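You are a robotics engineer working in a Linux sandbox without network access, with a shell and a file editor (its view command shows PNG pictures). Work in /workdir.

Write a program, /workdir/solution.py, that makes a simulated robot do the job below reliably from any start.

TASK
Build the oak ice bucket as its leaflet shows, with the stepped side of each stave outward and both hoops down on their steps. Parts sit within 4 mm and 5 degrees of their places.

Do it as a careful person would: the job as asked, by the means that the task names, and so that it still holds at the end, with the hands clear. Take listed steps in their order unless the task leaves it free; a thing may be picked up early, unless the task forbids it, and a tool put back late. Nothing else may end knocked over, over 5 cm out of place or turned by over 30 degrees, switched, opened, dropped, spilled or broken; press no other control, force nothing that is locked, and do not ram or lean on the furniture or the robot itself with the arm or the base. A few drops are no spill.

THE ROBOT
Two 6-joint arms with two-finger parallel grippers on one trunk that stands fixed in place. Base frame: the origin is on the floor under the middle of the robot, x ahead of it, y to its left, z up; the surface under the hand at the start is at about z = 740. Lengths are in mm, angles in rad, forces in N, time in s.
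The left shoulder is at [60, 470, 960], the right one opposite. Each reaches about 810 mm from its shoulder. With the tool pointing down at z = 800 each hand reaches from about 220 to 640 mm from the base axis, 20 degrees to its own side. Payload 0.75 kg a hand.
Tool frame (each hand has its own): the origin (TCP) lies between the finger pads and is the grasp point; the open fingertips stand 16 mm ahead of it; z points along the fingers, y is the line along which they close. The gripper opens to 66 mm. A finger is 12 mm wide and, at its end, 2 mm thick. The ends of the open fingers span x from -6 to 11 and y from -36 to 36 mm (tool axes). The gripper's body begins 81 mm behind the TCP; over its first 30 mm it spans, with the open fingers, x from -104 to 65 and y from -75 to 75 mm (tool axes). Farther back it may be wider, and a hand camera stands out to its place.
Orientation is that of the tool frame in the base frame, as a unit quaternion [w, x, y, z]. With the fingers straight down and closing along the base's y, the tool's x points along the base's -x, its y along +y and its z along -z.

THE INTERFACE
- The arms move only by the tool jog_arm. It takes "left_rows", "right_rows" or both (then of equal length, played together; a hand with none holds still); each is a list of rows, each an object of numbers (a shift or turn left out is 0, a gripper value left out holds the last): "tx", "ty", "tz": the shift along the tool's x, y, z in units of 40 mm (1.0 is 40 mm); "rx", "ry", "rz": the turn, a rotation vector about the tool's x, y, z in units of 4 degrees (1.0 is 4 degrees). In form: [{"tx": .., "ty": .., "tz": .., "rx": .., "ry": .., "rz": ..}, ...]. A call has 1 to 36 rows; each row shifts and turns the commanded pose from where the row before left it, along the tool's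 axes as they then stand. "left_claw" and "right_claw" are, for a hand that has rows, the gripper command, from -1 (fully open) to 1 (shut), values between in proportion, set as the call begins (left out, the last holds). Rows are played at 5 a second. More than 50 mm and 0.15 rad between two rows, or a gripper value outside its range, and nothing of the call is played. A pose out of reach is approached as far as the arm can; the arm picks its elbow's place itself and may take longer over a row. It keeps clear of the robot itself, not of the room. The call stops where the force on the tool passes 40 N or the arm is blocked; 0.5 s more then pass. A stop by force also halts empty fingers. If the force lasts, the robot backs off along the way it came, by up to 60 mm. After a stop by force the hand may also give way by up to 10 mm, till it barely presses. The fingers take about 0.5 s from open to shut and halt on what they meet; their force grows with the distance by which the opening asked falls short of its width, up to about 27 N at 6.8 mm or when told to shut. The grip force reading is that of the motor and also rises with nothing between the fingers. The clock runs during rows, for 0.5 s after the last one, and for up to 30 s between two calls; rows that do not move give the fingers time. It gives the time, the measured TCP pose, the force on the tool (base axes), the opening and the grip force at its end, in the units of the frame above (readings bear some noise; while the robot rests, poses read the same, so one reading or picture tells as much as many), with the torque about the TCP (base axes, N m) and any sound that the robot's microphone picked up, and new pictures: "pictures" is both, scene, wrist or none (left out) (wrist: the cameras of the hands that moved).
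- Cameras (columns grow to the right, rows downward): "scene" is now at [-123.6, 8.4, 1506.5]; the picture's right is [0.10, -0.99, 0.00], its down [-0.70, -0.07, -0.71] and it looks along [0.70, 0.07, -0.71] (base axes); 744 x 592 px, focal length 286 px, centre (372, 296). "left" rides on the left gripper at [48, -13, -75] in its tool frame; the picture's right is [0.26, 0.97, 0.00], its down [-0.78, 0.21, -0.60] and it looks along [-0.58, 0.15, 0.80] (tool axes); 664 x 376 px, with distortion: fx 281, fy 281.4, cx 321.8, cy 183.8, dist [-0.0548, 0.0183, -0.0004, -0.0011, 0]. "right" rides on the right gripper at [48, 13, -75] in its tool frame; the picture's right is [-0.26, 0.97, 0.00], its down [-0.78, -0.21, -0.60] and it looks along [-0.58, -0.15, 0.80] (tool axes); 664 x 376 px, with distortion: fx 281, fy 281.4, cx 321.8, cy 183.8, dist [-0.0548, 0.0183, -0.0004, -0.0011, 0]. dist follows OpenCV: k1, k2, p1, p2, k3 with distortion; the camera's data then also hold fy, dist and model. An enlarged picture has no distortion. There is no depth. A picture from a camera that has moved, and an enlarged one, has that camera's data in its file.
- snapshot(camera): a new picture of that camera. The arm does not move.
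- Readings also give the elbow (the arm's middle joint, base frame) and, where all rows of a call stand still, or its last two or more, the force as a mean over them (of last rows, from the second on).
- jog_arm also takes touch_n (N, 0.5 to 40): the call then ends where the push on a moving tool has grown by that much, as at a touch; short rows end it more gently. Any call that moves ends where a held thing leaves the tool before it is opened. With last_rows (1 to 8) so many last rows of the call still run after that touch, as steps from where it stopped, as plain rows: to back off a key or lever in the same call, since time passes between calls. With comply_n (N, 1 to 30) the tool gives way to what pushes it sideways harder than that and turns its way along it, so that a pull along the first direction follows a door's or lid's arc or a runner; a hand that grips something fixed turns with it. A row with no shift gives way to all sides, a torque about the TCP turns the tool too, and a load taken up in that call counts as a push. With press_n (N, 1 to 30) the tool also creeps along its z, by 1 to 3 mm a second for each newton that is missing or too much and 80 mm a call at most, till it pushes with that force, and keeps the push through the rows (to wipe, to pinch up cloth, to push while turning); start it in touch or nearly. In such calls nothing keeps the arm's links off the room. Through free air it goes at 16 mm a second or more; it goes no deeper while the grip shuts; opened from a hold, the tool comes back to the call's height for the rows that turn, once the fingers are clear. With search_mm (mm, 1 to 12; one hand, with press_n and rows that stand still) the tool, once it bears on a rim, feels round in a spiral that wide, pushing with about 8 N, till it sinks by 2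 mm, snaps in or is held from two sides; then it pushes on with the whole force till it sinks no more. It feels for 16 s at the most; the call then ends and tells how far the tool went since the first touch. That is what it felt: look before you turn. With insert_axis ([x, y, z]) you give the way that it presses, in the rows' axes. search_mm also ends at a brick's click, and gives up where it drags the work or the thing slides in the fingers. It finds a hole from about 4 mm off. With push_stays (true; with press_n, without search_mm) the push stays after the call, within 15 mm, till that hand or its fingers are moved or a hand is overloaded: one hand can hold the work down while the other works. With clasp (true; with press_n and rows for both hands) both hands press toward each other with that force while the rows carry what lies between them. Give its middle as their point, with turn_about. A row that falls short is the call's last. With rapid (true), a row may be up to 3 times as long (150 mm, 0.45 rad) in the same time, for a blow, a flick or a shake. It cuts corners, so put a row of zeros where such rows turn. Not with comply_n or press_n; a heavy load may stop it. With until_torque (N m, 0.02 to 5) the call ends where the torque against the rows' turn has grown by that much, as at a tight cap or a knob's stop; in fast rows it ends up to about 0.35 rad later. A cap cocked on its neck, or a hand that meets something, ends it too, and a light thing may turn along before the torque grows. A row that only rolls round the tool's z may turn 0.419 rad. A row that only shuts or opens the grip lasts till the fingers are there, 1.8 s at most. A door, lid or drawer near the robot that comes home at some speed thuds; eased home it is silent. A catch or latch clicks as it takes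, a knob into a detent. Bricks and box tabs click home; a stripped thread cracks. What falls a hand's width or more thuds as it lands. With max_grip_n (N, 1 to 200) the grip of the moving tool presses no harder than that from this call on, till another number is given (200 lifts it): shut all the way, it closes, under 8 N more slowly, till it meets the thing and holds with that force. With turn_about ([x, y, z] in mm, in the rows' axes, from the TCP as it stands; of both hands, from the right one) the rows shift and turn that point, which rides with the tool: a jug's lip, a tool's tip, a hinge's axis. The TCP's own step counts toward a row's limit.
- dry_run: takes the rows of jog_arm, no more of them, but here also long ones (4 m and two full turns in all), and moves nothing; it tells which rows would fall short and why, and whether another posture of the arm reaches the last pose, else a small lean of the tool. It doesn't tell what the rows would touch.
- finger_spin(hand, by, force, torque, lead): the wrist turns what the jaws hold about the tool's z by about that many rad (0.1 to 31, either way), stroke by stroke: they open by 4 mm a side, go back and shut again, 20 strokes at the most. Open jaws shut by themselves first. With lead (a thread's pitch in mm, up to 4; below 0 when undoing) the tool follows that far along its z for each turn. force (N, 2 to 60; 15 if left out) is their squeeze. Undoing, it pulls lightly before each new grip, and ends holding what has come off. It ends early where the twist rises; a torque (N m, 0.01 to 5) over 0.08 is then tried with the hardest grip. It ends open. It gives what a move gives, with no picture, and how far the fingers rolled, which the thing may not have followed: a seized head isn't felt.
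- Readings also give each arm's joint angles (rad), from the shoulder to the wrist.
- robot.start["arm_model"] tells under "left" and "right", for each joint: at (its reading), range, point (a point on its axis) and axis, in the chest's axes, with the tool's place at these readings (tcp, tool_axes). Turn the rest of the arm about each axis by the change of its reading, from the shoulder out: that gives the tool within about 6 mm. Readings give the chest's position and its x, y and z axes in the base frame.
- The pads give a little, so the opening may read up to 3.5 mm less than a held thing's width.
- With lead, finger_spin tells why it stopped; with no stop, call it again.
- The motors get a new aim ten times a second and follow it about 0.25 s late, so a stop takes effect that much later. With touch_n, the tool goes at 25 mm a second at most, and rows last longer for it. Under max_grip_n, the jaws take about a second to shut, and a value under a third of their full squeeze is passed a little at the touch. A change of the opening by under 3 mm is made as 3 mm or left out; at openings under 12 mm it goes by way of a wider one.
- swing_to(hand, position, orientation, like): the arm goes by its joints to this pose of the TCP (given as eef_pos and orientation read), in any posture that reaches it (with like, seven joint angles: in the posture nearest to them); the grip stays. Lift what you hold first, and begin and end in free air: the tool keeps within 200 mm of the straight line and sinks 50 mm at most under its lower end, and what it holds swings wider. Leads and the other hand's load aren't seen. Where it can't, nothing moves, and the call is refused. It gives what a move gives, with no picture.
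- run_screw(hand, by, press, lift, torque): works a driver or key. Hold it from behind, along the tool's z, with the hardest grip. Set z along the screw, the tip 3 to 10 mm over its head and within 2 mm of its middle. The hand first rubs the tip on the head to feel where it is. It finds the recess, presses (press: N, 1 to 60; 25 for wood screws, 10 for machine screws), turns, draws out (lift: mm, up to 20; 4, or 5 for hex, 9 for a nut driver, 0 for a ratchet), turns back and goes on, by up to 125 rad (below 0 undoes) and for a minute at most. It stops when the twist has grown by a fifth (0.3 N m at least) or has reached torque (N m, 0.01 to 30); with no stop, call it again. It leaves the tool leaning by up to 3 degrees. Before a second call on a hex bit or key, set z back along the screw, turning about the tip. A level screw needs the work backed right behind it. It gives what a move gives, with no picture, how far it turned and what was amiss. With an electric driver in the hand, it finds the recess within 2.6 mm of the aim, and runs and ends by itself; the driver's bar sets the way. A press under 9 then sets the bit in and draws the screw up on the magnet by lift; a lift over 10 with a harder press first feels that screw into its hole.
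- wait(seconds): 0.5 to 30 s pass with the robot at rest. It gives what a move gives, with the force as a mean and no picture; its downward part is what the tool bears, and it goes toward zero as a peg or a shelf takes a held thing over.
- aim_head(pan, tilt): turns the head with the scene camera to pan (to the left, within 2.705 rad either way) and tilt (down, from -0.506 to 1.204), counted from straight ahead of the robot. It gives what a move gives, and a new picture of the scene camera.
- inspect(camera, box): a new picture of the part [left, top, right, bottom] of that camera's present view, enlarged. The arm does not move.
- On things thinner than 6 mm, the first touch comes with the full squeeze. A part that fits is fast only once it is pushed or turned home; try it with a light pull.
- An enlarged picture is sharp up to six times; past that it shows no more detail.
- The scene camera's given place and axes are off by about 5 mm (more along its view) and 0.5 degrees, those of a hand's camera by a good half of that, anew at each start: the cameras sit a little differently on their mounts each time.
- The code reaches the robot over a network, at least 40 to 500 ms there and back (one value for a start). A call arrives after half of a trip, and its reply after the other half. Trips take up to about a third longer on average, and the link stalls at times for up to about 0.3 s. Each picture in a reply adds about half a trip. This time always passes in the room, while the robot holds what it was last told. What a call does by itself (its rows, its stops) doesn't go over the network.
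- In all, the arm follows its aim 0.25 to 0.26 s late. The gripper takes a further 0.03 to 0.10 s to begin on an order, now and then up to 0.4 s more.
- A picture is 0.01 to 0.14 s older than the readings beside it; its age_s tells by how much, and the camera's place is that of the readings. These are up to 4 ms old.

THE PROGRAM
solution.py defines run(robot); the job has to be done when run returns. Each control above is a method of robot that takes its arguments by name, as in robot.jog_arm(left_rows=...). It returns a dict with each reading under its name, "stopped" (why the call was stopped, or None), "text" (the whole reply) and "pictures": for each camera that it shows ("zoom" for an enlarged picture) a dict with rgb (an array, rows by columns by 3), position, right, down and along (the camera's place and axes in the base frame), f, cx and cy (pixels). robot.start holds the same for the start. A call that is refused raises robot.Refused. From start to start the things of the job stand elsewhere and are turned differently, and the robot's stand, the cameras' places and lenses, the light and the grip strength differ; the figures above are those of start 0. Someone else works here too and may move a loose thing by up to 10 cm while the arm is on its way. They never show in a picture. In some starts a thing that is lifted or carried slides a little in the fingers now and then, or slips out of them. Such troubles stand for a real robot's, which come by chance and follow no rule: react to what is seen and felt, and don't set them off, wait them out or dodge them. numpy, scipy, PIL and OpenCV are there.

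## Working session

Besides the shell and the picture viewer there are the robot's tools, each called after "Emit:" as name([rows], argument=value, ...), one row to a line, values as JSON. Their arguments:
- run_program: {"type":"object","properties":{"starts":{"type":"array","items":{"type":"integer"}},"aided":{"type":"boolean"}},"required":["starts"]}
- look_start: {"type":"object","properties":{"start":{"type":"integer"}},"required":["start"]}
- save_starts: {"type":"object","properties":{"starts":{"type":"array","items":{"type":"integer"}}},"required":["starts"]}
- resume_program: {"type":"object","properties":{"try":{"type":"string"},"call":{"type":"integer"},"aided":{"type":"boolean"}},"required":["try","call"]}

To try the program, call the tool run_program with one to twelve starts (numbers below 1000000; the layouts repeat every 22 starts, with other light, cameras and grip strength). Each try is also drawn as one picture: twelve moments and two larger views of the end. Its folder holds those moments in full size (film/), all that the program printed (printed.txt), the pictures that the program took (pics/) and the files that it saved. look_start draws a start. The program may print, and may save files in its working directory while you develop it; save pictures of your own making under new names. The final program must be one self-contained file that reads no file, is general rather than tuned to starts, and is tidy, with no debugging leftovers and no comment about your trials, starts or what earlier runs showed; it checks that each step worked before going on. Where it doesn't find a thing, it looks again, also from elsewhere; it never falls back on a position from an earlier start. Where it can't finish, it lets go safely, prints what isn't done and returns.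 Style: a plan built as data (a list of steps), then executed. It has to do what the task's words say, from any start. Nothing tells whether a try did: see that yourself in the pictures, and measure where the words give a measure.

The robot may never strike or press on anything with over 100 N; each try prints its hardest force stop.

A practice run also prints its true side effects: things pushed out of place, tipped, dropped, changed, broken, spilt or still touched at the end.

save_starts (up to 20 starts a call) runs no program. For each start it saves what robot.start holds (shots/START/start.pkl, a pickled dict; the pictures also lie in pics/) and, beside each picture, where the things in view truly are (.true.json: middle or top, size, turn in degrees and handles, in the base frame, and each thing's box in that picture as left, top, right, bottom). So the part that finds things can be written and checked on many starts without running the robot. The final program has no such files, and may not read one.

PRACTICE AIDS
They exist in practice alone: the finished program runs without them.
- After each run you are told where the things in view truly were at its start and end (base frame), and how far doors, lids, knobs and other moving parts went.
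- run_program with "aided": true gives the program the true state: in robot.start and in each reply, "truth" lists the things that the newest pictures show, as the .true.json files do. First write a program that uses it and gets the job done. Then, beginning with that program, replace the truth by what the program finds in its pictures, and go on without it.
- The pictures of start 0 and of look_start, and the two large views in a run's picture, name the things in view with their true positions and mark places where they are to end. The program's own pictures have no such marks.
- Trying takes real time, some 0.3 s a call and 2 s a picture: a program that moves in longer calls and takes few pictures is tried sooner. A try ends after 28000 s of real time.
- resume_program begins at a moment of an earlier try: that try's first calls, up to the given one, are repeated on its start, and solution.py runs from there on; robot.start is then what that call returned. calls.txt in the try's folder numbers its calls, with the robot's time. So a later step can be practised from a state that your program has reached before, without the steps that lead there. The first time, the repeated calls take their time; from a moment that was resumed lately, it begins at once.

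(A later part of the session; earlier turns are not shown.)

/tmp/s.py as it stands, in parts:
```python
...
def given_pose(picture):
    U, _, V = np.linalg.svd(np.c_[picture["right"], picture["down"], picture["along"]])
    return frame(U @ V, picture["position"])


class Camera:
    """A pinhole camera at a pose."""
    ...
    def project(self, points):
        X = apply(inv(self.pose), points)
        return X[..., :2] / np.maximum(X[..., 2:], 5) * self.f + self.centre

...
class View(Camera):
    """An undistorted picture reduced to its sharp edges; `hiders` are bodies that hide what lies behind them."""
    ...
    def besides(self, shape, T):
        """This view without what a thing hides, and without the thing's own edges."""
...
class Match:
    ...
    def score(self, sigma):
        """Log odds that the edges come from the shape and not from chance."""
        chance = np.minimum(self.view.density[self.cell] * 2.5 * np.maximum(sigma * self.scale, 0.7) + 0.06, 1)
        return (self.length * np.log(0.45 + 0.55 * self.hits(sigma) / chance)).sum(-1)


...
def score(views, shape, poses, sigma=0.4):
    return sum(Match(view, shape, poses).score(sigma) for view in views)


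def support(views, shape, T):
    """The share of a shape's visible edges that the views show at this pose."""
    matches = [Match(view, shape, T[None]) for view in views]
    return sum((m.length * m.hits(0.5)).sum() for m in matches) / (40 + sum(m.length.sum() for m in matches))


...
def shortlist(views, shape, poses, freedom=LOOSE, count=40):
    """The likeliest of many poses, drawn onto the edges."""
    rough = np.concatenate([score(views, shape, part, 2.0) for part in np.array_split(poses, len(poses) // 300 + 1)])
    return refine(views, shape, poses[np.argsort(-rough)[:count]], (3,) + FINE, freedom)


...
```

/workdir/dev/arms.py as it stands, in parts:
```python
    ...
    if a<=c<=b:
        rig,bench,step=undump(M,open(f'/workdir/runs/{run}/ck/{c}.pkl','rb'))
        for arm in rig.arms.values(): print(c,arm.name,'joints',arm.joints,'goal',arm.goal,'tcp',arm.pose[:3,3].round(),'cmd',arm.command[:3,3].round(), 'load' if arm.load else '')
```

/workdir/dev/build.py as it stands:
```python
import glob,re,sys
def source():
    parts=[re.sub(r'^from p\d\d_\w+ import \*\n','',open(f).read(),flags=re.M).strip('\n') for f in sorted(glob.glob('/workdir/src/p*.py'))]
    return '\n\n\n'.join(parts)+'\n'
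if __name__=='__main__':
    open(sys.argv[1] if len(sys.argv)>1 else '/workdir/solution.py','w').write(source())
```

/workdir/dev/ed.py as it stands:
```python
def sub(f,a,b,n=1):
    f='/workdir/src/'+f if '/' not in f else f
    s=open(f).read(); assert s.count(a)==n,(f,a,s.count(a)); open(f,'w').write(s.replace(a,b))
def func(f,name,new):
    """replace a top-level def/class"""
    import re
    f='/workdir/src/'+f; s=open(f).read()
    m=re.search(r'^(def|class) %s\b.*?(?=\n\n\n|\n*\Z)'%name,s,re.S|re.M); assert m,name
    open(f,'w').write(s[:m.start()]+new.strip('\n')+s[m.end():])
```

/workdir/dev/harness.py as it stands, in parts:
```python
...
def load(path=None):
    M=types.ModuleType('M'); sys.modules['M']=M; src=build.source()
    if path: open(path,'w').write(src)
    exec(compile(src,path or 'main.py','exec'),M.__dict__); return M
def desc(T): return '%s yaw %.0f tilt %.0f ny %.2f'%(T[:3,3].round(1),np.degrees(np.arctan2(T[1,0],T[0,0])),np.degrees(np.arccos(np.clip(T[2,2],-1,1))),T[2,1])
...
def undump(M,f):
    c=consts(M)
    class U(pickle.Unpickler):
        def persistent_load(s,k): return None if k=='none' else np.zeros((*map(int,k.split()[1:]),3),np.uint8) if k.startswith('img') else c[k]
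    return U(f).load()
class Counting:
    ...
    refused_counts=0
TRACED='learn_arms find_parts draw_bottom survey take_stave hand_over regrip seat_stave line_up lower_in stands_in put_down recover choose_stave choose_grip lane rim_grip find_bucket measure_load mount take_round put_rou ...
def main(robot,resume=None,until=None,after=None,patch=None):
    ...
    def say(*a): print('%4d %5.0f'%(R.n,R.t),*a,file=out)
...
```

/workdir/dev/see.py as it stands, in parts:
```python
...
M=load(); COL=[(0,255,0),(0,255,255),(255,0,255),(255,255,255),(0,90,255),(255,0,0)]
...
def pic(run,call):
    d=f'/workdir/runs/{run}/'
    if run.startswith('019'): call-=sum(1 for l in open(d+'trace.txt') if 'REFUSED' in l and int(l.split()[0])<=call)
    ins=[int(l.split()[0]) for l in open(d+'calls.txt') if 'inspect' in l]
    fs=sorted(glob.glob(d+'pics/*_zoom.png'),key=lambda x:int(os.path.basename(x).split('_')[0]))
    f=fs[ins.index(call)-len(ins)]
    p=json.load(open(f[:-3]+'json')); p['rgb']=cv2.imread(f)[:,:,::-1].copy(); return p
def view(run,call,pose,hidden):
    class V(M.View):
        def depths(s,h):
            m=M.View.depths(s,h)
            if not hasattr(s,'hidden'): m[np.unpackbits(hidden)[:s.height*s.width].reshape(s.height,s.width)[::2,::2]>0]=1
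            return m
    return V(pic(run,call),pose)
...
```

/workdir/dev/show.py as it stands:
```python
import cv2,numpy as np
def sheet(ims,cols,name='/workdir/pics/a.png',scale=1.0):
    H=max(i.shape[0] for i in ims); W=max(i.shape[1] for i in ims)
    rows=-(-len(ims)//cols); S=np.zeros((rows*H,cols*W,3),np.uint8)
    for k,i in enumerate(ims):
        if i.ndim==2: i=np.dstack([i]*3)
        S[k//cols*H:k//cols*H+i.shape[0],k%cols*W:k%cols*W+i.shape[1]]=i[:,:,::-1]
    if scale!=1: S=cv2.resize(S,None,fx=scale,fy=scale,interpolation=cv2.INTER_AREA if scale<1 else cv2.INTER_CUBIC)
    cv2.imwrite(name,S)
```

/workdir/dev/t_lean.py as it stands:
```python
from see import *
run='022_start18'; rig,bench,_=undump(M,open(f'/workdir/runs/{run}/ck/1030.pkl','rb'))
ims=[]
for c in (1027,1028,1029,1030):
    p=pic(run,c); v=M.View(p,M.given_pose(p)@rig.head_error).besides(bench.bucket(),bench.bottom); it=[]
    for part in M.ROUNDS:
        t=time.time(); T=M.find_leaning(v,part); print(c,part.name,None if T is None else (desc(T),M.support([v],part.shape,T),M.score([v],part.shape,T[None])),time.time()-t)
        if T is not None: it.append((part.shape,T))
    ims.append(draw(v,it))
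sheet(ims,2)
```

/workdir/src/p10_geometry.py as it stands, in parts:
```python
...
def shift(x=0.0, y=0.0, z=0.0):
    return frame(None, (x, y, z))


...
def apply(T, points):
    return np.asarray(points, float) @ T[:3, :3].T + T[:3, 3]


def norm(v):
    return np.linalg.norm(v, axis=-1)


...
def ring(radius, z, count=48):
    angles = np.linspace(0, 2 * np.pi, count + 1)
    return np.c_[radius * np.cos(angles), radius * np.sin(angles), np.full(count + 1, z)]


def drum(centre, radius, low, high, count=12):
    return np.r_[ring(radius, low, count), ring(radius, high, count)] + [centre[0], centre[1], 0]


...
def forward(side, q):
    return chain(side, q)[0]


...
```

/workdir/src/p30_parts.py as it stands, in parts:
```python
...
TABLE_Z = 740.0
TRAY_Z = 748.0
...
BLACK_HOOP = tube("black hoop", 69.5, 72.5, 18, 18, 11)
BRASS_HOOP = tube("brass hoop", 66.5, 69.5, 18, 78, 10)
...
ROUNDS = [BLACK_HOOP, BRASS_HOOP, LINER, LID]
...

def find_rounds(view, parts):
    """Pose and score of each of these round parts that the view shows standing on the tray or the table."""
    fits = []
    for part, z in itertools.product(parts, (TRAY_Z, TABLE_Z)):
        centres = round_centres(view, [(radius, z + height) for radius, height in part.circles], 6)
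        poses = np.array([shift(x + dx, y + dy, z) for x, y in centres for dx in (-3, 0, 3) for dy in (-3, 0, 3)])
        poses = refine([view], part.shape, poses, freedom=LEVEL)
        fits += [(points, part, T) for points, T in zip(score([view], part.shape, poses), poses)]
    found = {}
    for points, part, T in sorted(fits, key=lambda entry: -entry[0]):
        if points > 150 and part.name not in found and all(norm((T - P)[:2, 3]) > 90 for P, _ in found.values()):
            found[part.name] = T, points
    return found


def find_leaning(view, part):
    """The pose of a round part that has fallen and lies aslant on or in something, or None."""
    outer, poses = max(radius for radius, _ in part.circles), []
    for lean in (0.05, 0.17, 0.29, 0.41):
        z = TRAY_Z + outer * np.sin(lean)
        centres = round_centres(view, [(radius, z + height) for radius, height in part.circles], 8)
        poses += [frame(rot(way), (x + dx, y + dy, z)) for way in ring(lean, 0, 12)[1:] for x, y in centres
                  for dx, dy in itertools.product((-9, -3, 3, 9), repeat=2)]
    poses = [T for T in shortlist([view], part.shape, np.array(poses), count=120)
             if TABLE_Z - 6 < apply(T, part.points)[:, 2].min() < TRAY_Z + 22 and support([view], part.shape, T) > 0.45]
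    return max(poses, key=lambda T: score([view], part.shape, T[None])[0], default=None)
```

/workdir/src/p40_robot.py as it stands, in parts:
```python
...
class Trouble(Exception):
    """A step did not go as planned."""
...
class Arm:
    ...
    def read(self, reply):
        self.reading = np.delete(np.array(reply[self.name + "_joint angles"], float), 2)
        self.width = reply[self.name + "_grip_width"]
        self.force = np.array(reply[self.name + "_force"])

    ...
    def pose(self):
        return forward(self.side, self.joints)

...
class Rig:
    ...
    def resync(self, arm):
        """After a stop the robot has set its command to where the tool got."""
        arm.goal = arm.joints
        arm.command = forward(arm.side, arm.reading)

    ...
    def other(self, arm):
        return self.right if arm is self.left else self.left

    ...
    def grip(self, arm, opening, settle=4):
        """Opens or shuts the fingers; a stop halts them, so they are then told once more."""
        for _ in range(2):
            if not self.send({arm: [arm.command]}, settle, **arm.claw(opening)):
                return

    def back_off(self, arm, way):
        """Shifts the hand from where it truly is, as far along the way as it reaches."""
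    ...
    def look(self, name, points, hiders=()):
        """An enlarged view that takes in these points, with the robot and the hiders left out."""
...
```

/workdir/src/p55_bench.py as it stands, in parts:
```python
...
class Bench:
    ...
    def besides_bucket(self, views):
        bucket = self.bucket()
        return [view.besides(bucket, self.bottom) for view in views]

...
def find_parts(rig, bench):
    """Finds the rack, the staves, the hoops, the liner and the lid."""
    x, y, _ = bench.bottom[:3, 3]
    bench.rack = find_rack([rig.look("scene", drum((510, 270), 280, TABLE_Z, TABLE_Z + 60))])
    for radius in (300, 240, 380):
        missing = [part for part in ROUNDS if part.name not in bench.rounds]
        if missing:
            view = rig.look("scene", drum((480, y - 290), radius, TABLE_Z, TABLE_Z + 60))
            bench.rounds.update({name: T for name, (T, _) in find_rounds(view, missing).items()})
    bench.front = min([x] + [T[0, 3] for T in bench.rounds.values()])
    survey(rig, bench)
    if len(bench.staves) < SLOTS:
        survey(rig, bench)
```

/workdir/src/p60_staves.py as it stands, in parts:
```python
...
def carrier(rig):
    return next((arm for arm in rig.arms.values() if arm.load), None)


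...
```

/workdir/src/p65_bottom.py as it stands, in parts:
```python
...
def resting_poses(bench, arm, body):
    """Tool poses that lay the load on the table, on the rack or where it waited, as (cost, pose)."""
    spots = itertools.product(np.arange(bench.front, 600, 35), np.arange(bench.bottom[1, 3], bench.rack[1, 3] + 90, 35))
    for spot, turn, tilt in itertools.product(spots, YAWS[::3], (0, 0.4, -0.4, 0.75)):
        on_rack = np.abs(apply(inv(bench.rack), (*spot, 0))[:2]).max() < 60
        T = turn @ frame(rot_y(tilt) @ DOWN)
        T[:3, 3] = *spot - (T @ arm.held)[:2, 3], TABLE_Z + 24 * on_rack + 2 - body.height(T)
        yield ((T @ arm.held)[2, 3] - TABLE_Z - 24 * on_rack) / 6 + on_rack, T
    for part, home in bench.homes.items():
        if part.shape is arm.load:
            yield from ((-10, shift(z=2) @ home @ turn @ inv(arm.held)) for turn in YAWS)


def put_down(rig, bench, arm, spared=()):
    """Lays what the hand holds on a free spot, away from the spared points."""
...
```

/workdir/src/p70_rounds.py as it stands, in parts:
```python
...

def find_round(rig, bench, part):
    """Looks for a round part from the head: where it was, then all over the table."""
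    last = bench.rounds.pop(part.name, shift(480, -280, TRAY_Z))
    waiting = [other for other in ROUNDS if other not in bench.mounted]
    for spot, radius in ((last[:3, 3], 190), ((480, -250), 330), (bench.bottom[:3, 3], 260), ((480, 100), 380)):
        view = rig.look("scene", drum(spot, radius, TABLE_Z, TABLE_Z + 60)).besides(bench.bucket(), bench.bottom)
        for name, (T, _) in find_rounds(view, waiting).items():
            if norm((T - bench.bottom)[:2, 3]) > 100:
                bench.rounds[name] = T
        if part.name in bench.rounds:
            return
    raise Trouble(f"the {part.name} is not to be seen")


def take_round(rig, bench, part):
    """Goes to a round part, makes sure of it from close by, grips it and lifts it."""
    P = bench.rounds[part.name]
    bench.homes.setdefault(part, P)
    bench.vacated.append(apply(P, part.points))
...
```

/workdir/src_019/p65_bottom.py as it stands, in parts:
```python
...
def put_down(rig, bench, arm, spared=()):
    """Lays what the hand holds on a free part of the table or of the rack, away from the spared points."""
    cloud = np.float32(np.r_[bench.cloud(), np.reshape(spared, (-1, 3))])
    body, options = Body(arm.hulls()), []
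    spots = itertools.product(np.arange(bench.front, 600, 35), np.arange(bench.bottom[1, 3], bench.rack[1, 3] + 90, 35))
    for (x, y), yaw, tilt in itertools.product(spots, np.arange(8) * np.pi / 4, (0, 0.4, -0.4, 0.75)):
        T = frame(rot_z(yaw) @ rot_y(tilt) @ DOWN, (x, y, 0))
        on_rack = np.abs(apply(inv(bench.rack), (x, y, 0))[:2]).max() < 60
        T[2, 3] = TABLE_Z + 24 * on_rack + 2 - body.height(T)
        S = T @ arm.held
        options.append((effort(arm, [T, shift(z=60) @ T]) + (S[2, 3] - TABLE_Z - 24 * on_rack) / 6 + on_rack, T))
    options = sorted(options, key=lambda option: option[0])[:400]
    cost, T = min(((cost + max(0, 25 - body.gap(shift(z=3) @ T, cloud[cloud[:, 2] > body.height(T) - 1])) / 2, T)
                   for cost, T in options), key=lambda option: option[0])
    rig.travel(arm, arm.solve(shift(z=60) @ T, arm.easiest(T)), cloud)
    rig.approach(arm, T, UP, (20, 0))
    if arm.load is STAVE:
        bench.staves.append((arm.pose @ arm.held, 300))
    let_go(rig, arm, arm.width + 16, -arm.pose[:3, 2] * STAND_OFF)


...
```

View /workdir/pics/a.png

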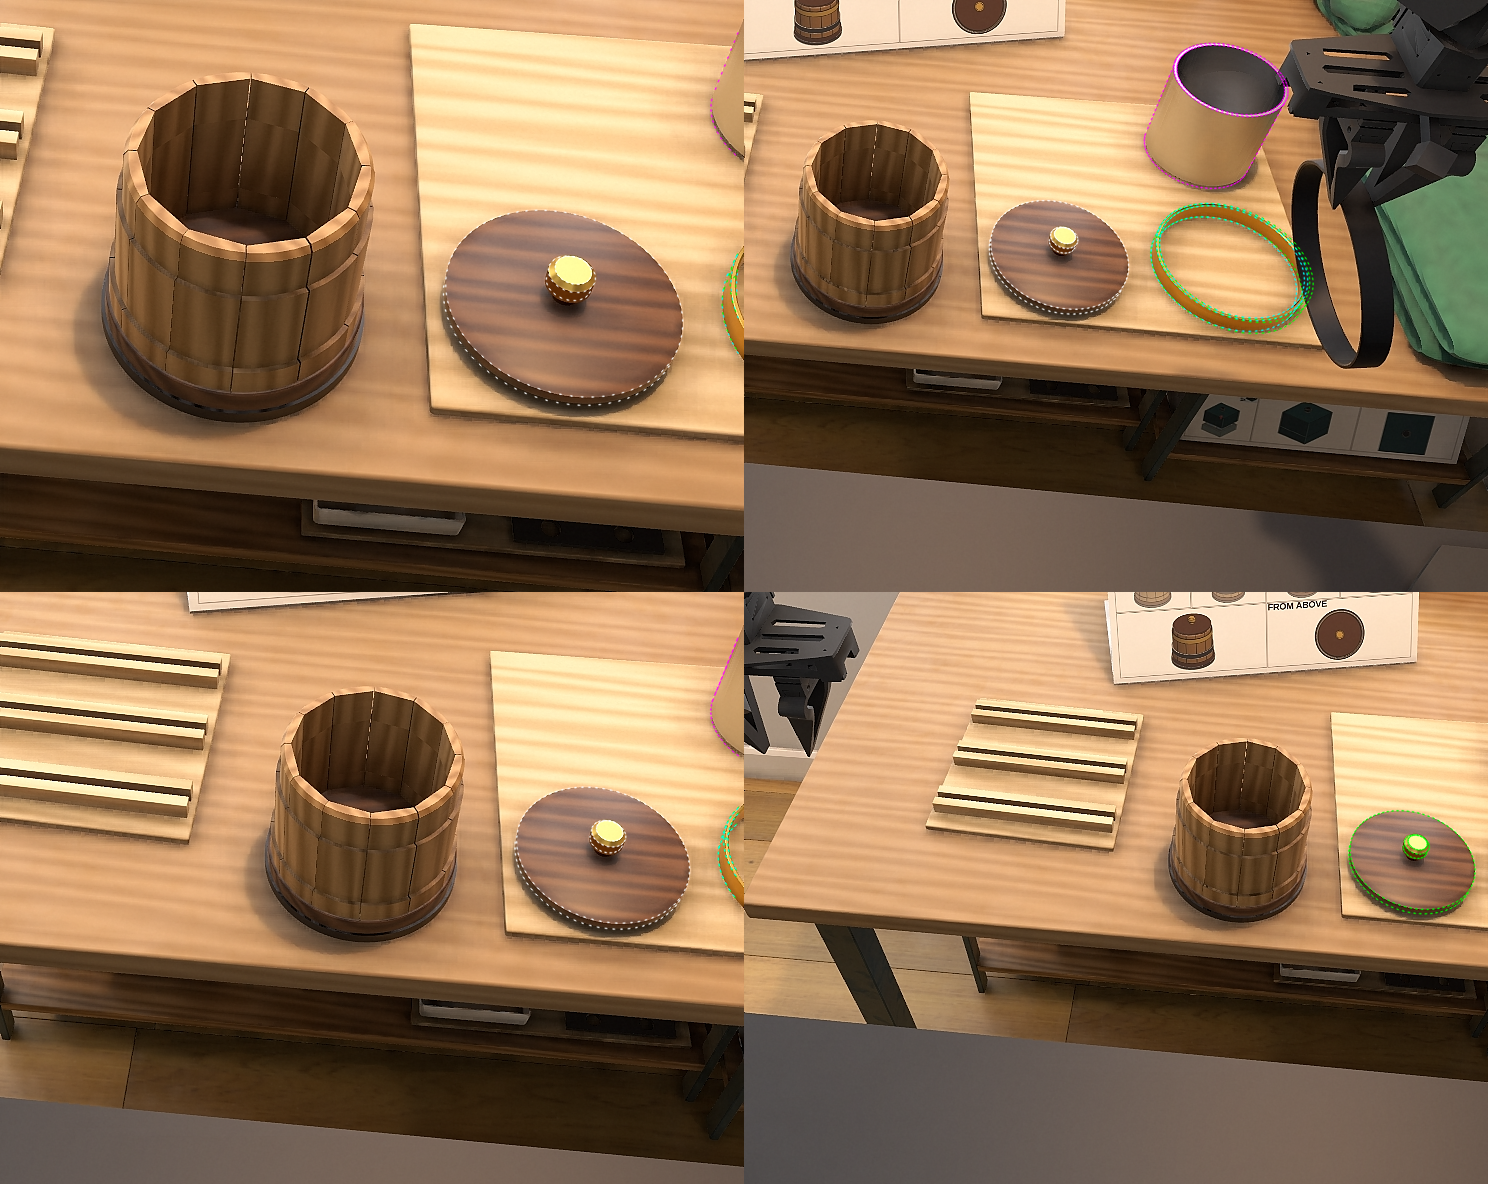

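```bash
cd /workdir/dev; cat > t_dark.py <<'E'
from see import *
for run in sorted(glob.glob('/workdir/runs/02[12]_*')):
    run=os.path.basename(run); tr=open(f'/workdir/runs/{run}/trace.txt').read().split('\n')
    c0=int(next(l for l in tr if '===== finding the parts' in l).split()[0]); c1=int(next(l for l in tr if '===== bringing' in l).split()[0])
    rig,bench,_=undump(M,open(f'/workdir/runs/{run}/ck/{c1}.pkl','rb'))
    p=pic(run,c0+2); v=M.Camera(p,M.given_pose(p)@rig.head_error); out=[]
    for part in M.ROUNDS[:2]:
        T=bench.rounds.get(part.name)
        if T is None: out.append(None); continue
        r=part.grip[0]; luma=p['rgb'].mean(2)
        def med(rad,z):
            x,y=np.clip(np.rint(v.project(M.apply(T,M.ring(rad,z)))).astype(int),0,[v.width-1,v.height-1]).T
            return np.median(luma[y,x])
        out.append((int(med(r,9)),int(med(r-25,0)),'%.2f'%(med(r,9)/np.median(luma)),'%.2f'%(med(r,9)/med(r-25,0))))
    print(run,out)
E
python t_dark.py
```

```text
021_start10 [(43, 221, '0.34', '0.19'), (118, 206, '0.92', '0.57')]
021_start11 [(27, 147, '0.28', '0.19'), (79, 137, '0.80', '0.58')]
021_start12 [(33, 191, '0.27', '0.17'), (92, 170, '0.74', '0.54')]
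021_start13 [(30, 173, '0.28', '0.18'), (84, 152, '0.77', '0.56')]
021_start14 [(38, 200, '0.31', '0.19'), (106, 184, '0.88', '0.58')]
021_start15 [(27, 160, '0.26', '0.17'), (85, 146, '0.80', '0.58')]
021_start16 [(26, 157, '0.30', '0.17'), (79, 131, '0.89', '0.60')]
021_start19 [(37, 195, '0.32', '0.19'), (90, 168, '0.77', '0.54')]
021_start4 [(27, 157, '0.27', '0.17'), (77, 143, '0.77', '0.54')]
022_start1 [(28, 157, '0.30', '0.18'), (87, 142, '0.91', '0.61')]
022_start11 [(27, 148, '0.28', '0.19'), (77, 138, '0.78', '0.56')]
022_start14 [(39, 200, '0.33', '0.20'), (106, 187, '0.88', '0.57')]
022_start17 [(24, 142, '0.27', '0.17'), (71, 127, '0.80', '0.56')]
022_start18 [(35, 206, '0.31', '0.17'), (106, 187, '0.96', '0.57')]
022_start19 [(33, 195, '0.28', '0.17'), (90, 169, '0.77', '0.53')]
022_start2 [(37, 198, '0.30', '0.19'), (97, 173, '0.77', '0.56')]
022_start6 [(30, 174, '0.29', '0.17'), (91, 162, '0.87', '0.56')]
022_start8 [(26, 153, '0.25', '0.17'), (86, 148, '0.84', '0.58')]
```

```bash
cd /workdir/dev; python - <<'E'
from ed import *
sub('p30_parts.py','def find_rounds(view, parts):','''def shade_fits(view, part, T):
    """Tells the hoops apart, which are much alike in shape: whether one at this pose is as dark as it should be."""
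    if part not in (BLACK_HOOP, BRASS_HOOP):
        return True
    grey, pixels = view.rgb.mean(2), np.rint(view.project(apply(T, ring(part.grip[0], 9)))).astype(int)
    x, y = pixels[((pixels >= 0) & (pixels < [view.width, view.height])).all(1)].T
    shades = grey[y, x][~view.hidden[y, x]]
    return len(shades) > 15 and (np.median(shades) < 0.4 * np.percentile(grey, 80)) == (part is BLACK_HOOP)


def find_rounds(view, parts):''')
sub('p30_parts.py','''        if points > 150 and part.name not in found and all(norm((T - P)[:2, 3]) > 90 for P, _ in found.values()):
            found[part.name] = T, points
''','''        free = part.name not in found and all(norm((T - P)[:2, 3]) > 90 for P in found.values())
        if points > 150 and free and shade_fits(view, part, T):
            found[part.name] = T
''')
sub('p30_parts.py','"""Pose and score of each of these round parts','"""The pose of each of these round parts')
sub('p30_parts.py','''    poses = [T for T in shortlist([view], part.shape, np.array(poses), count=120)
             if TABLE_Z - 6 < apply(T, part.points)[:, 2].min() < TRAY_Z + 22 and support([view], part.shape, T) > 0.45]
    return max(poses, key=lambda T: score([view], part.shape, T[None])[0], default=None)
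''','''    poses = shortlist([view], part.shape, np.array(poses), count=120)
    ranked = sorted(zip(score([view], part.shape, poses), poses), key=lambda entry: -entry[0])
    return next((T for points, T in ranked if points > 150 and shade_fits(view, part, T)
                 and TABLE_Z - 8 < apply(T, part.points)[:, 2].min() < TRAY_Z + 22), None)
''')
sub('p55_bench.py',"bench.rounds.update({name: T for name, (T, _) in find_rounds(view, missing).items()})","bench.rounds.update(find_rounds(view, missing))")
func('p70_rounds.py','find_round','''
def find_round(rig, bench, part):
    """Looks for a round part from the head: where it was, then all over the table; at last also lying aslant."""
    last = bench.rounds.pop(part.name, bench.homes.get(part, shift(480, -280, TRAY_Z)))
    waiting, views = [other for other in ROUNDS if other not in bench.mounted], []

    def note(found):
        bench.rounds.update({name: T for name, T in found.items()
                             if T is not None and norm((T - bench.bottom)[:2, 3]) > 100})
        return part.name in bench.rounds

    for spot, radius in ((last[:3, 3], 190), ((480, -250), 330), (bench.bottom[:3, 3], 260), ((480, 100), 380)):
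        views += bench.besides_bucket([rig.look("scene", drum(spot, radius, TABLE_Z, TABLE_Z + 60))])
        if note(find_rounds(views[-1], waiting)):
            return
    if not any(note({part.name: find_leaning(view, part)}) for view in views):
        raise Trouble(f"the {part.name} is not to be seen")
''')
E
sed -i 's/for c in (1027,1028,1029,1030)/for c in (1147,1148,1149,1150)/' t_lean.py; python t_lean.py; cat > t_dark.py <<'E'
from see import *
for run in sorted(glob.glob('/workdir/runs/02[12]_*')):
    run=os.path.basename(run); tr=open(f'/workdir/runs/{run}/trace.txt').read().split('\n')
    c0=int(next(l for l in tr if '===== finding the parts' in l).split()[0]); c1=int(next(l for l in tr if '===== bringing' in l).split()[0])
    rig,bench,_=undump(M,open(f'/workdir/runs/{run}/ck/{c1}.pkl','rb'))
    cs=[c0+2]+[int(l.split()[0]) for l in tr if '> take_round' in l]
    out=[]
    for c in cs:
        p=pic(run,c); v=M.View(p,M.given_pose(p)@rig.head_error); out.append(''.join(n[:3]+' ' for n in sorted(M.find_rounds(v,M.ROUNDS))))
    print(run,out)
E
python t_dark.py
```

```text
1147 black hoop None 0.6057014465332031
1147 brass hoop ('[ 461.1 -385.4  748.8] yaw -2 tilt 1 ny -0.02', np.float32(0.6283459), array([566.9], dtype=float32)) 0.5510919094085693
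1147 steel liner ('[ 625.7 -391.9  752.3] yaw 3 tilt 2 ny -0.02', np.float32(0.81442374), array([582.1], dtype=float32)) 0.7765500545501709
1147 lid ('[ 447.5 -222.1  749.3] yaw 0 tilt 0 ny 0.00', np.float32(0.6881253), array([570.9], dtype=float32)) 0.41966867446899414
1148 black hoop ('[ 394.4 -226.2  762.2] yaw -2 tilt 16 ny 0.04', np.float32(0.6848436), array([793.9], dtype=float32)) 0.6199209690093994
1148 brass hoop ('[ 461.3 -384.3  750.1] yaw 3 tilt 1 ny -0.01', np.float32(0.6261585), array([633.4], dtype=float32)) 0.6313192844390869
1148 steel liner ('[ 623.2 -390.4  749.8] yaw -4 tilt 0 ny 0.00', np.float32(0.7698862), array([885.9], dtype=float32)) 0.8944478034973145
1148 lid ('[ 447.4 -222.1  749.4] yaw 0 tilt 0 ny 0.00', np.float32(0.69862175), array([604.5], dtype=float32)) 0.5242257118225098
1149 black hoop None 0.5910289287567139
1149 brass hoop None 0.592191219329834
1149 steel liner None 0.84228515625
1149 lid ('[ 447.8 -222.3  748.8] yaw -0 tilt 0 ny 0.01', np.float32(0.6710342), array([597.], dtype=float32)) 0.4895658493041992
1150 black hoop ('[ 393.  -226.   764.1] yaw 1 tilt 15 ny 0.02', np.float32(0.6609192), array([568.4], dtype=float32)) 0.6347866058349609
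1150 brass hoop None 0.7180554866790771
1150 steel liner None 0.8751926422119141
1150 lid ('[ 447.7 -222.3  748.9] yaw -0 tilt 0 ny 0.01', np.float32(0.6952561), array([579.], dtype=float32)) 0.5119597911834717
021_start10 ['bla bra lid ste ', 'bla bra lid ste ', 'bra lid ste ', 'lid ste ', 'lid ']
021_start11 ['bla bra lid ste ', 'bla bra lid ste ', 'bra lid ste ', 'lid ste ', 'lid ']
021_start12 ['bla bra lid ste ', 'bla bra lid ste ', 'bra lid ste ', 'lid ste ', 'lid ']
021_start13 ['bla bra lid ste ', 'bla bra lid ste ', 'bra lid ste ', 'lid ste ', 'bra lid ']
021_start14 ['bla bra lid ste ', 'bla bra lid ste ', 'bra lid ste ', 'lid ste ', 'lid ']
021_start15 ['bla bra lid ste ', 'bla bra lid ste ', 'bra lid ste ', 'lid ste ', 'lid ']
021_start16 ['bla bra lid ste ', 'bla lid ste ', 'bra lid ste ', 'lid ste ', 'lid ']
021_start19 ['bla bra lid ste ', 'bla bra lid ste ', 'bra lid ste ', 'lid ste ', 'lid ste ', 'lid ']
021_start4 ['bla bra lid ste ', 'bla bra lid ste ', 'bra lid ste ', 'lid ste ', 'lid ']
022_start1 ['bla bra lid ste ', 'bla lid ste ', 'bra lid ste ', 'lid ste ', 'lid ', 'lid ']
022_start11 ['bla bra lid ste ', 'bla bra lid ste ', 'bra lid ste ', 'lid ste ', 'bra lid ']
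022_start14 ['bla bra lid ste ', 'bla bra lid ste ', 'bra lid ste ', 'lid ste ', 'lid ', 'lid ']
022_start17 ['bla bra lid ste ', 'bla lid ste ', 'bra lid ste ', 'lid ste ', 'lid ']
022_start18 ['bla bra lid ste ', 'bla bra lid ste ']
022_start19 ['bla bra lid ste ', 'bla bra lid ste ', 'bra lid ste ', 'bra lid ste ', 'lid ste ', 'lid ste ', 'lid ']
022_start2 ['bla bra lid ste ', 'bla lid ste ', 'bra lid ste ', 'lid ste ', 'lid ']
022_start6 ['bla bra lid ste ', 'bla bra lid ste ', 'bra lid ste ', 'lid ste ', 'lid ']
022_start8 ['bla bra lid ste ', 'bla lid ste ', 'bra lid ste ', 'lid ste ', 'lid ']
```

View /workdir/pics/a.png

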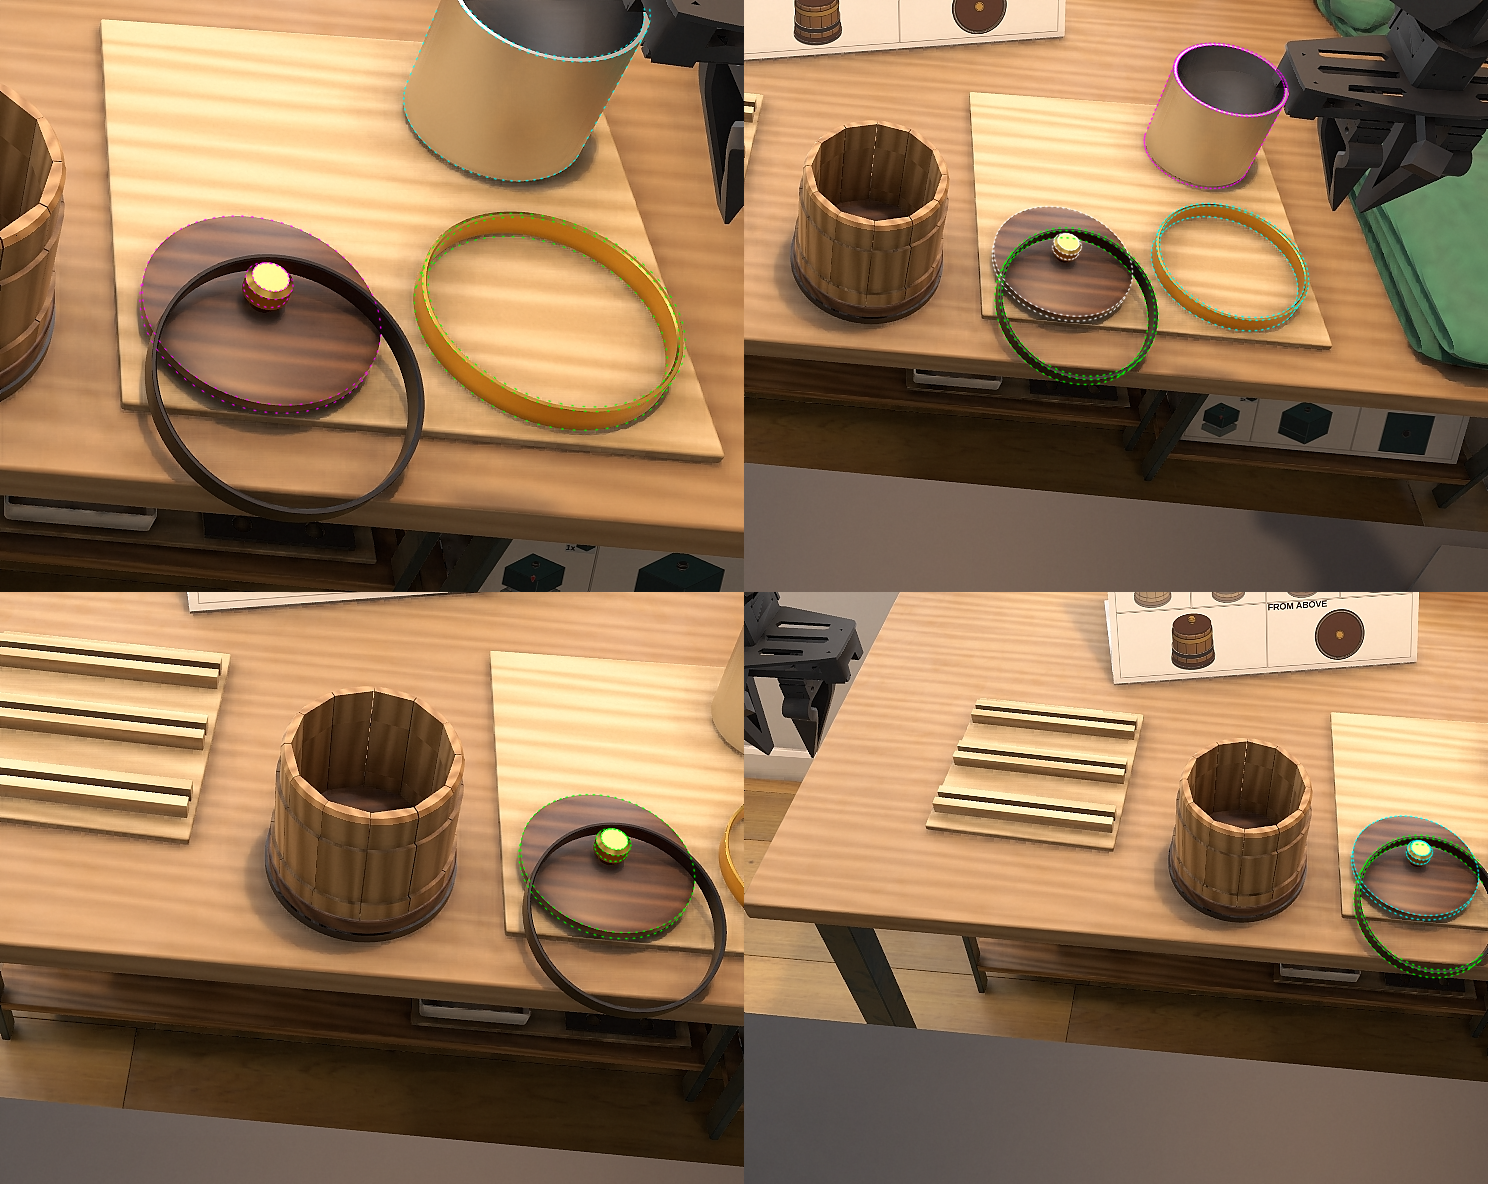

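```bash
cd /workdir/dev; python - <<'E'
from ed import *
sub('p30_parts.py',"for radius, height in part.circles], 8)","for radius, height in part.circles], 14)")
sub('p30_parts.py',"itertools.product((-9, -3, 3, 9), repeat=2)","itertools.product(range(-15, 16, 6), repeat=2)")
sub('p30_parts.py',"np.array(poses), count=120)","np.array(poses), count=200)")
E
python t_lean.py | grep black; cat > t_put.py <<'E'
from harness import *
import glob
M=load()
class Done(Exception): pass
for run,pat in (('022_start18','put_round'),('022_start6','put_round'),('022_start1','put_round'),('022_start8','regrip'),('022_start2','regrip')):
    tr=[l.split() for l in open(f'/workdir/runs/{run}/trace.txt')]
    for c in [int(l[0]) for l in tr if len(l)>3 and l[2]=='ckpt' and l[3]==pat][:4]:
        rig,bench,_=undump(M,open(f'/workdir/runs/{run}/ck/{c}.pkl','rb')); bench.homes={}; bench.vacated=[]
        arm=M.carrier(rig)
        if arm is None: continue
        def travel(arm,q,cloud): print(run,c,arm.name,desc(M.forward(arm.side,q)@arm.held),'bottom',bench.bottom[:2,3],'rack',bench.rack[:2,3],'%.1f'%(time.time()-t)); raise Done
        rig.travel=travel; t=time.time()
        try: M.put_down(rig,bench,arm)
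        except Done: pass
        except M.Trouble as e: print(run,c,e,time.time()-t)
        if pat=='put_round':
            rig2,b2,_=undump(M,open(f'/workdir/runs/{run}/ck/{max(int(l[0]) for l in tr if len(l)>3 and l[2:4]==["ckpt","take_round"] and int(l[0])<c)}.pkl','rb'))
            bench.vacated=[M.apply(b2.rounds[p.name],p.points) for p in M.ROUNDS if p.shape is arm.load]
            bench.homes={p:b2.rounds[p.name] for p in M.ROUNDS if p.shape is arm.load}; t=time.time()
            try: M.put_down(rig,bench,arm)
            except Done: pass
E
python t_put.py
```

```text
1147 black hoop None 1.3881723880767822
1148 black hoop ('[ 394.4 -226.2  762.2] yaw -2 tilt 16 ny 0.04', np.float32(0.6848436), array([793.9], dtype=float32)) 1.408661127090454
1149 black hoop None 1.378894329071045
1150 black hoop ('[ 393.9 -226.6  762.5] yaw 1 tilt 16 ny 0.03', np.float32(0.66058445), array([578.5], dtype=float32)) 1.4425971508026123
022_start18 984 right [596.2   2.3 852.4] yaw 112 tilt 44 ny -0.59 bottom [445.8 -32.7] rack [563.1 212.7] 0.7
022_start18 984 right [ 618. -226.  810.] yaw -0 tilt 0 ny -0.00 bottom [445.8 -32.7] rack [563.1 212.7] 0.1
022_start18 992 right [596.2  37.3 851.8] yaw 114 tilt 43 ny -0.60 bottom [445.8 -32.7] rack [563.1 212.7] 0.8
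022_start18 992 right [ 618. -226.  810.] yaw -0 tilt 0 ny -0.00 bottom [445.8 -32.7] rack [563.1 212.7] 0.1
022_start18 1006 right [596.2  37.3 851.7] yaw 113 tilt 43 ny -0.60 bottom [445.8 -32.7] rack [563.1 212.7] 0.8
022_start18 1006 right [ 618. -226.  810.] yaw -0 tilt 0 ny -0.00 bottom [445.8 -32.7] rack [563.1 212.7] 0.1
022_start6 941 right [587.   26.3 851.5] yaw 126 tilt 43 ny -0.66 bottom [391.8  26.3] rack [512.1 271.4] 0.7
022_start6 941 right [ 588.8 -191.3  810. ] yaw 15 tilt 0 ny 0.00 bottom [391.8  26.3] rack [512.1 271.4] 0.1
022_start6 992 right [587.   61.3 848.7] yaw -138 tilt 42 ny -0.02 bottom [391.8  26.3] rack [512.1 271.4] 0.7
022_start6 992 right [ 433.9 -350.8  810. ] yaw 15 tilt 0 ny -0.00 bottom [391.8  26.3] rack [512.1 271.4] 0.1
022_start6 1040 right [552.   26.3 814.6] yaw 40 tilt 13 ny 0.16 bottom [391.8  26.3] rack [512.1 271.4] 0.2
022_start6 1040 right [ 596.5 -356.6  810. ] yaw 45 tilt 0 ny -0.00 bottom [391.8  26.3] rack [512.1 271.4] 0.1
022_start6 1101 right [552.   26.3 850.9] yaw 91 tilt 54 ny -0.01 bottom [391.8  26.3] rack [512.1 271.4] 0.4
022_start6 1101 right [ 412.1 -181.6  810. ] yaw -0 tilt 0 ny -0.00 bottom [391.8  26.3] rack [512.1 271.4] 0.1
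022_start1 968 right [574.4  73.3 842.6] yaw 1 tilt 34 ny 0.56 bottom [373.5  73.3] rack [508.7 323.7] 0.5
022_start1 968 right [ 598.1 -120.   810. ] yaw -16 tilt 0 ny 0.00 bottom [373.5  73.3] rack [508.7 323.7] 0.1
022_start1 1024 right [574.4  73.3 850.2] yaw 88 tilt 43 ny 0.02 bottom [373.5  73.3] rack [508.7 323.7] 0.5
022_start1 1024 right [ 364.3 -288.8  810. ] yaw -3 tilt 0 ny -0.00 bottom [373.5  73.3] rack [508.7 323.7] 0.1
022_start1 1072 right [574.4  73.3 821.8] yaw 128 tilt 21 ny -0.35 bottom [373.5  73.3] rack [508.7 323.7] 0.4
022_start1 1072 right [ 595.4 -304.   810. ] yaw -2 tilt 0 ny -0.00 bottom [373.5  73.3] rack [508.7 323.7] 0.1
022_start1 1121 there is no room to lay down what the right hand holds 0.3528597354888916
022_start1 1121 right [ 421.4 -109.4  810. ] yaw 15 tilt 0 ny 0.00 bottom [373.5  73.3] rack [508.7 323.7] 0.1
022_start8 91 left [577.   50.  812.1] yaw -89 tilt 84 ny 0.99 bottom [417.8 -20. ] rack [465.4 217.5] 0.7
022_start8 116 right [577.  -20.  848.5] yaw -134 tilt 122 ny -0.01 bottom [417.8 -20. ] rack [465.4 217.5] 0.2
022_start8 191 left [332.   84.9 847.4] yaw 45 tilt 52 ny 0.00 bottom [417.7 -20.1] rack [465.3 219.9] 0.6
022_start8 231 left [332.   84.9 853.4] yaw 45 tilt 43 ny -0.01 bottom [417.7 -20.1] rack [465.4 218.9] 0.3
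022_start2 105 left [573.6 181.4 827.5] yaw -2 tilt 99 ny 0.01 bottom [393.  146.4] rack [456.6 375.3] 0.6
022_start2 169 left [328.6 251.3 853.3] yaw -180 tilt 43 ny -0.01 bottom [393.  146.3] rack [456.6 375. ] 0.3
022_start2 217 left [538.6 181.3 818.9] yaw -135 tilt 81 ny -0.99 bottom [393.  146.3] rack [456.6 375.3] 0.7
022_start2 287 left [328.6 251.3 853.2] yaw -135 tilt 43 ny -0.00 bottom [393.  146.3] rack [456.5 376.7] 0.3
```

```bash
cd /workdir/dev; python - <<'E'
from ed import *
sub('p70_rounds.py',"""    if not any(note({part.name: find_leaning""","""    for other in waiting:
        if other.name in bench.rounds:
            views = [view.besides(other.shape, bench.rounds[other.name]) for view in views]
    if not any(note({part.name: find_leaning""")
func('p60_staves.py','urgency','''
def shelter(bench, S):
    """How much the bucket, once it is tall, will be in the way of taking a stave from here."""
    x, y, _ = S[:3, 3] - bench.bottom[:3, 3]
    return max(0, 190 - np.hypot(x - np.clip(x, 0, 150), y)) / 12


def urgency(bench, S):
    """Staves that lie high go first, and those beside or behind the bucket before it grows tall."""
    return (S[2, 3] - TABLE_Z) / 25 + shelter(bench, S)
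''')
sub('p65_bottom.py',"""        yield ((T @ arm.held)[2, 3] - TABLE_Z - 24 * on_rack) / 6 + on_rack, T
""","""        S = T @ arm.held
        yield (S[2, 3] - TABLE_Z - 24 * on_rack) / 6 + on_rack + shelter(bench, S) / 2, T
""")
sub('p30_parts.py',"for radius, height in part.circles], 14)","for radius, height in part.circles], 10)")
E
sed -i 's/; it=\[\]$/; it=[]; v=v.besides(M.LID.shape,M.shift(447.5,-222,749)).besides(M.BRASS_HOOP.shape,M.shift(461,-385,748))/' t_lean.py; python t_lean.py | grep black; python t_put.py | tail -8
```

```text
1147 black hoop None 1.1229546070098877
1148 black hoop ('[ 394.9 -226.6  761.4] yaw 2 tilt 16 ny 0.04', np.float32(0.6804462), array([771.], dtype=float32)) 1.1088521480560303
1149 black hoop ('[ 399.7 -228.1  755.9] yaw -2 tilt 14 ny 0.01', np.float32(0.54165465), array([426.7], dtype=float32)) 1.0927894115447998
1150 black hoop ('[ 393.9 -226.6  762.6] yaw 1 tilt 16 ny 0.03', np.float32(0.67385715), array([597.3], dtype=float32)) 1.12017822265625
022_start8 91 left [472.  260.  846.4] yaw -179 tilt 104 ny 0.97 bottom [417.8 -20. ] rack [465.4 217.5] 1.2
022_start8 116 right [332.   85.  848.5] yaw -44 tilt 122 ny -0.01 bottom [417.8 -20. ] rack [465.4 217.5] 0.2
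022_start8 191 left [332.  119.9 847.4] yaw 0 tilt 52 ny 0.00 bottom [417.7 -20.1] rack [465.3 219.9] 0.7
022_start8 231 left [332.  119.9 853.4] yaw 45 tilt 43 ny -0.01 bottom [417.7 -20.1] rack [465.4 218.9] 0.5
022_start2 105 left [573.6 181.4 827.5] yaw -2 tilt 99 ny 0.01 bottom [393.  146.4] rack [456.6 375.3] 1.8
022_start2 169 left [328.6 251.3 853.3] yaw -180 tilt 43 ny -0.01 bottom [393.  146.3] rack [456.6 375. ] 1.3
022_start2 217 left [573.6 216.3 818.9] yaw 90 tilt 81 ny -0.99 bottom [393.  146.3] rack [456.6 375.3] 1.7
022_start2 287 left [328.6 251.3 853.2] yaw -135 tilt 43 ny -0.00 bottom [393.  146.3] rack [456.5 376.7] 1.2
```

```bash
cd /workdir/dev; cat > faults.py <<'E'
"""Practice only: makes the hand lose its load at chosen moments, to exercise the recovery."""
import os,numpy as np
def patch_for(table):
    todo=list(table.get(int(os.getcwd().split('start')[-1]),[]))
    def patch(M,rig,bench):
        def drop(arm,why):
            M.say('FAULT',why,M.desc(arm.pose@arm.held)); arm.load=None
            rig.grip(arm,arm.width+14); rig.grip(arm,0); rig.resync(arm); raise M.Trouble('slipped (fault)')
        def due(*key):
            for f in todo:
                if f[:len(key)]==key: todo.remove(f); return f
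        insert=M.insert
        def insert2(rig,bench,arm,entry):
            if entry.name=='stave':
                if f:=due('slot',len(bench.filled)+1): drop(arm,f)
                if f:=due('inside',len(bench.filled)+1):
                    S=arm.pose@arm.held; rig.back_off(arm,75*M.UP); S=arm.pose@arm.held
                    rig.back_off(arm,(bench.bottom[:3,3]-S[:3,3])*[f[2],f[2],0]); drop(arm,f)
            elif f:=due('over',entry.name):
                P=arm.pose@arm.held; rig.back_off(arm,entry.aim[:3,3]+f[2]-P[:3,3]); drop(arm,f)
            elif f:=due('down',entry.name):
                rig.back_off(arm,30*M.UP); M.put_down(rig,bench,arm); raise M.Trouble('put down (fault)')
            return insert(rig,bench,arm,entry)
        M.insert=insert2
        put=M.put_round
        def put2(rig,bench,arm,part):
            if f:=due('way',part.name):
                P=arm.pose@arm.held; rig.back_off(arm,f[3]*M.UP); rig.back_off(arm,(bench.bottom[:3,3]-P[:3,3])*[f[2],f[2],0]); drop(arm,f)
            return put(rig,bench,arm,part)
        M.put_round=put2
        regrip=M.regrip
        def regrip2(rig,bench):
            if f:=due('lay',len(bench.filled)+1):
                M.put_down(rig,bench,M.carrier(rig)); raise M.Trouble('put down (fault)')
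            return regrip(rig,bench)
        M.regrip=regrip2
    return patch
E
cat > ../solution.py <<'E'
import sys; sys.path.insert(0,'/workdir/dev')
import harness,faults
B,G,S,L='black hoop','brass hoop','steel liner','lid'
TABLE={22:[('slot',3),('over',B,(8,0,20)),('down',S),('over',L,(12,8,15))],
 23:[('slot',8),('way',B,.3,0),('over',G,(0,7,15))],
 24:[('slot',11),('down',B),('way',G,.35,40),('way',L,.5,70)],
 25:[('inside',5,1),('over',B,(-5,-5,10)),('way',S,.2,0)],
 26:[('inside',9,1),('down',G),('over',S,(6,0,15))],
 27:[('inside',12,.8)],
 28:[('lay',2),('lay',7),('over',B,(25,0,25)),('down',L)],
 29:[('lay',4),('way',B,.6,80),('over',G,(-4,0,5)),('over',S,(0,3,15))],
 30:[('lay',10),('over',G,(0,-25,20)),('way',S,.4,75)],
 31:[('over',B,(0,4,4)),('over',G,(3,3,4)),('over',L,(-5,0,8))],
 32:[('slot',12),('way',G,.5,20)],
 33:[('way',B,.45,50),('over',L,(0,30,20))]}
def run(robot): harness.main(robot,patch=faults.patch_for(TABLE))
E
python -c "
from harness import *
M=load(); print(len(build.source().split('\n')), max(map(len,build.source().split('\n'))))"
```

```text
2714 120
```

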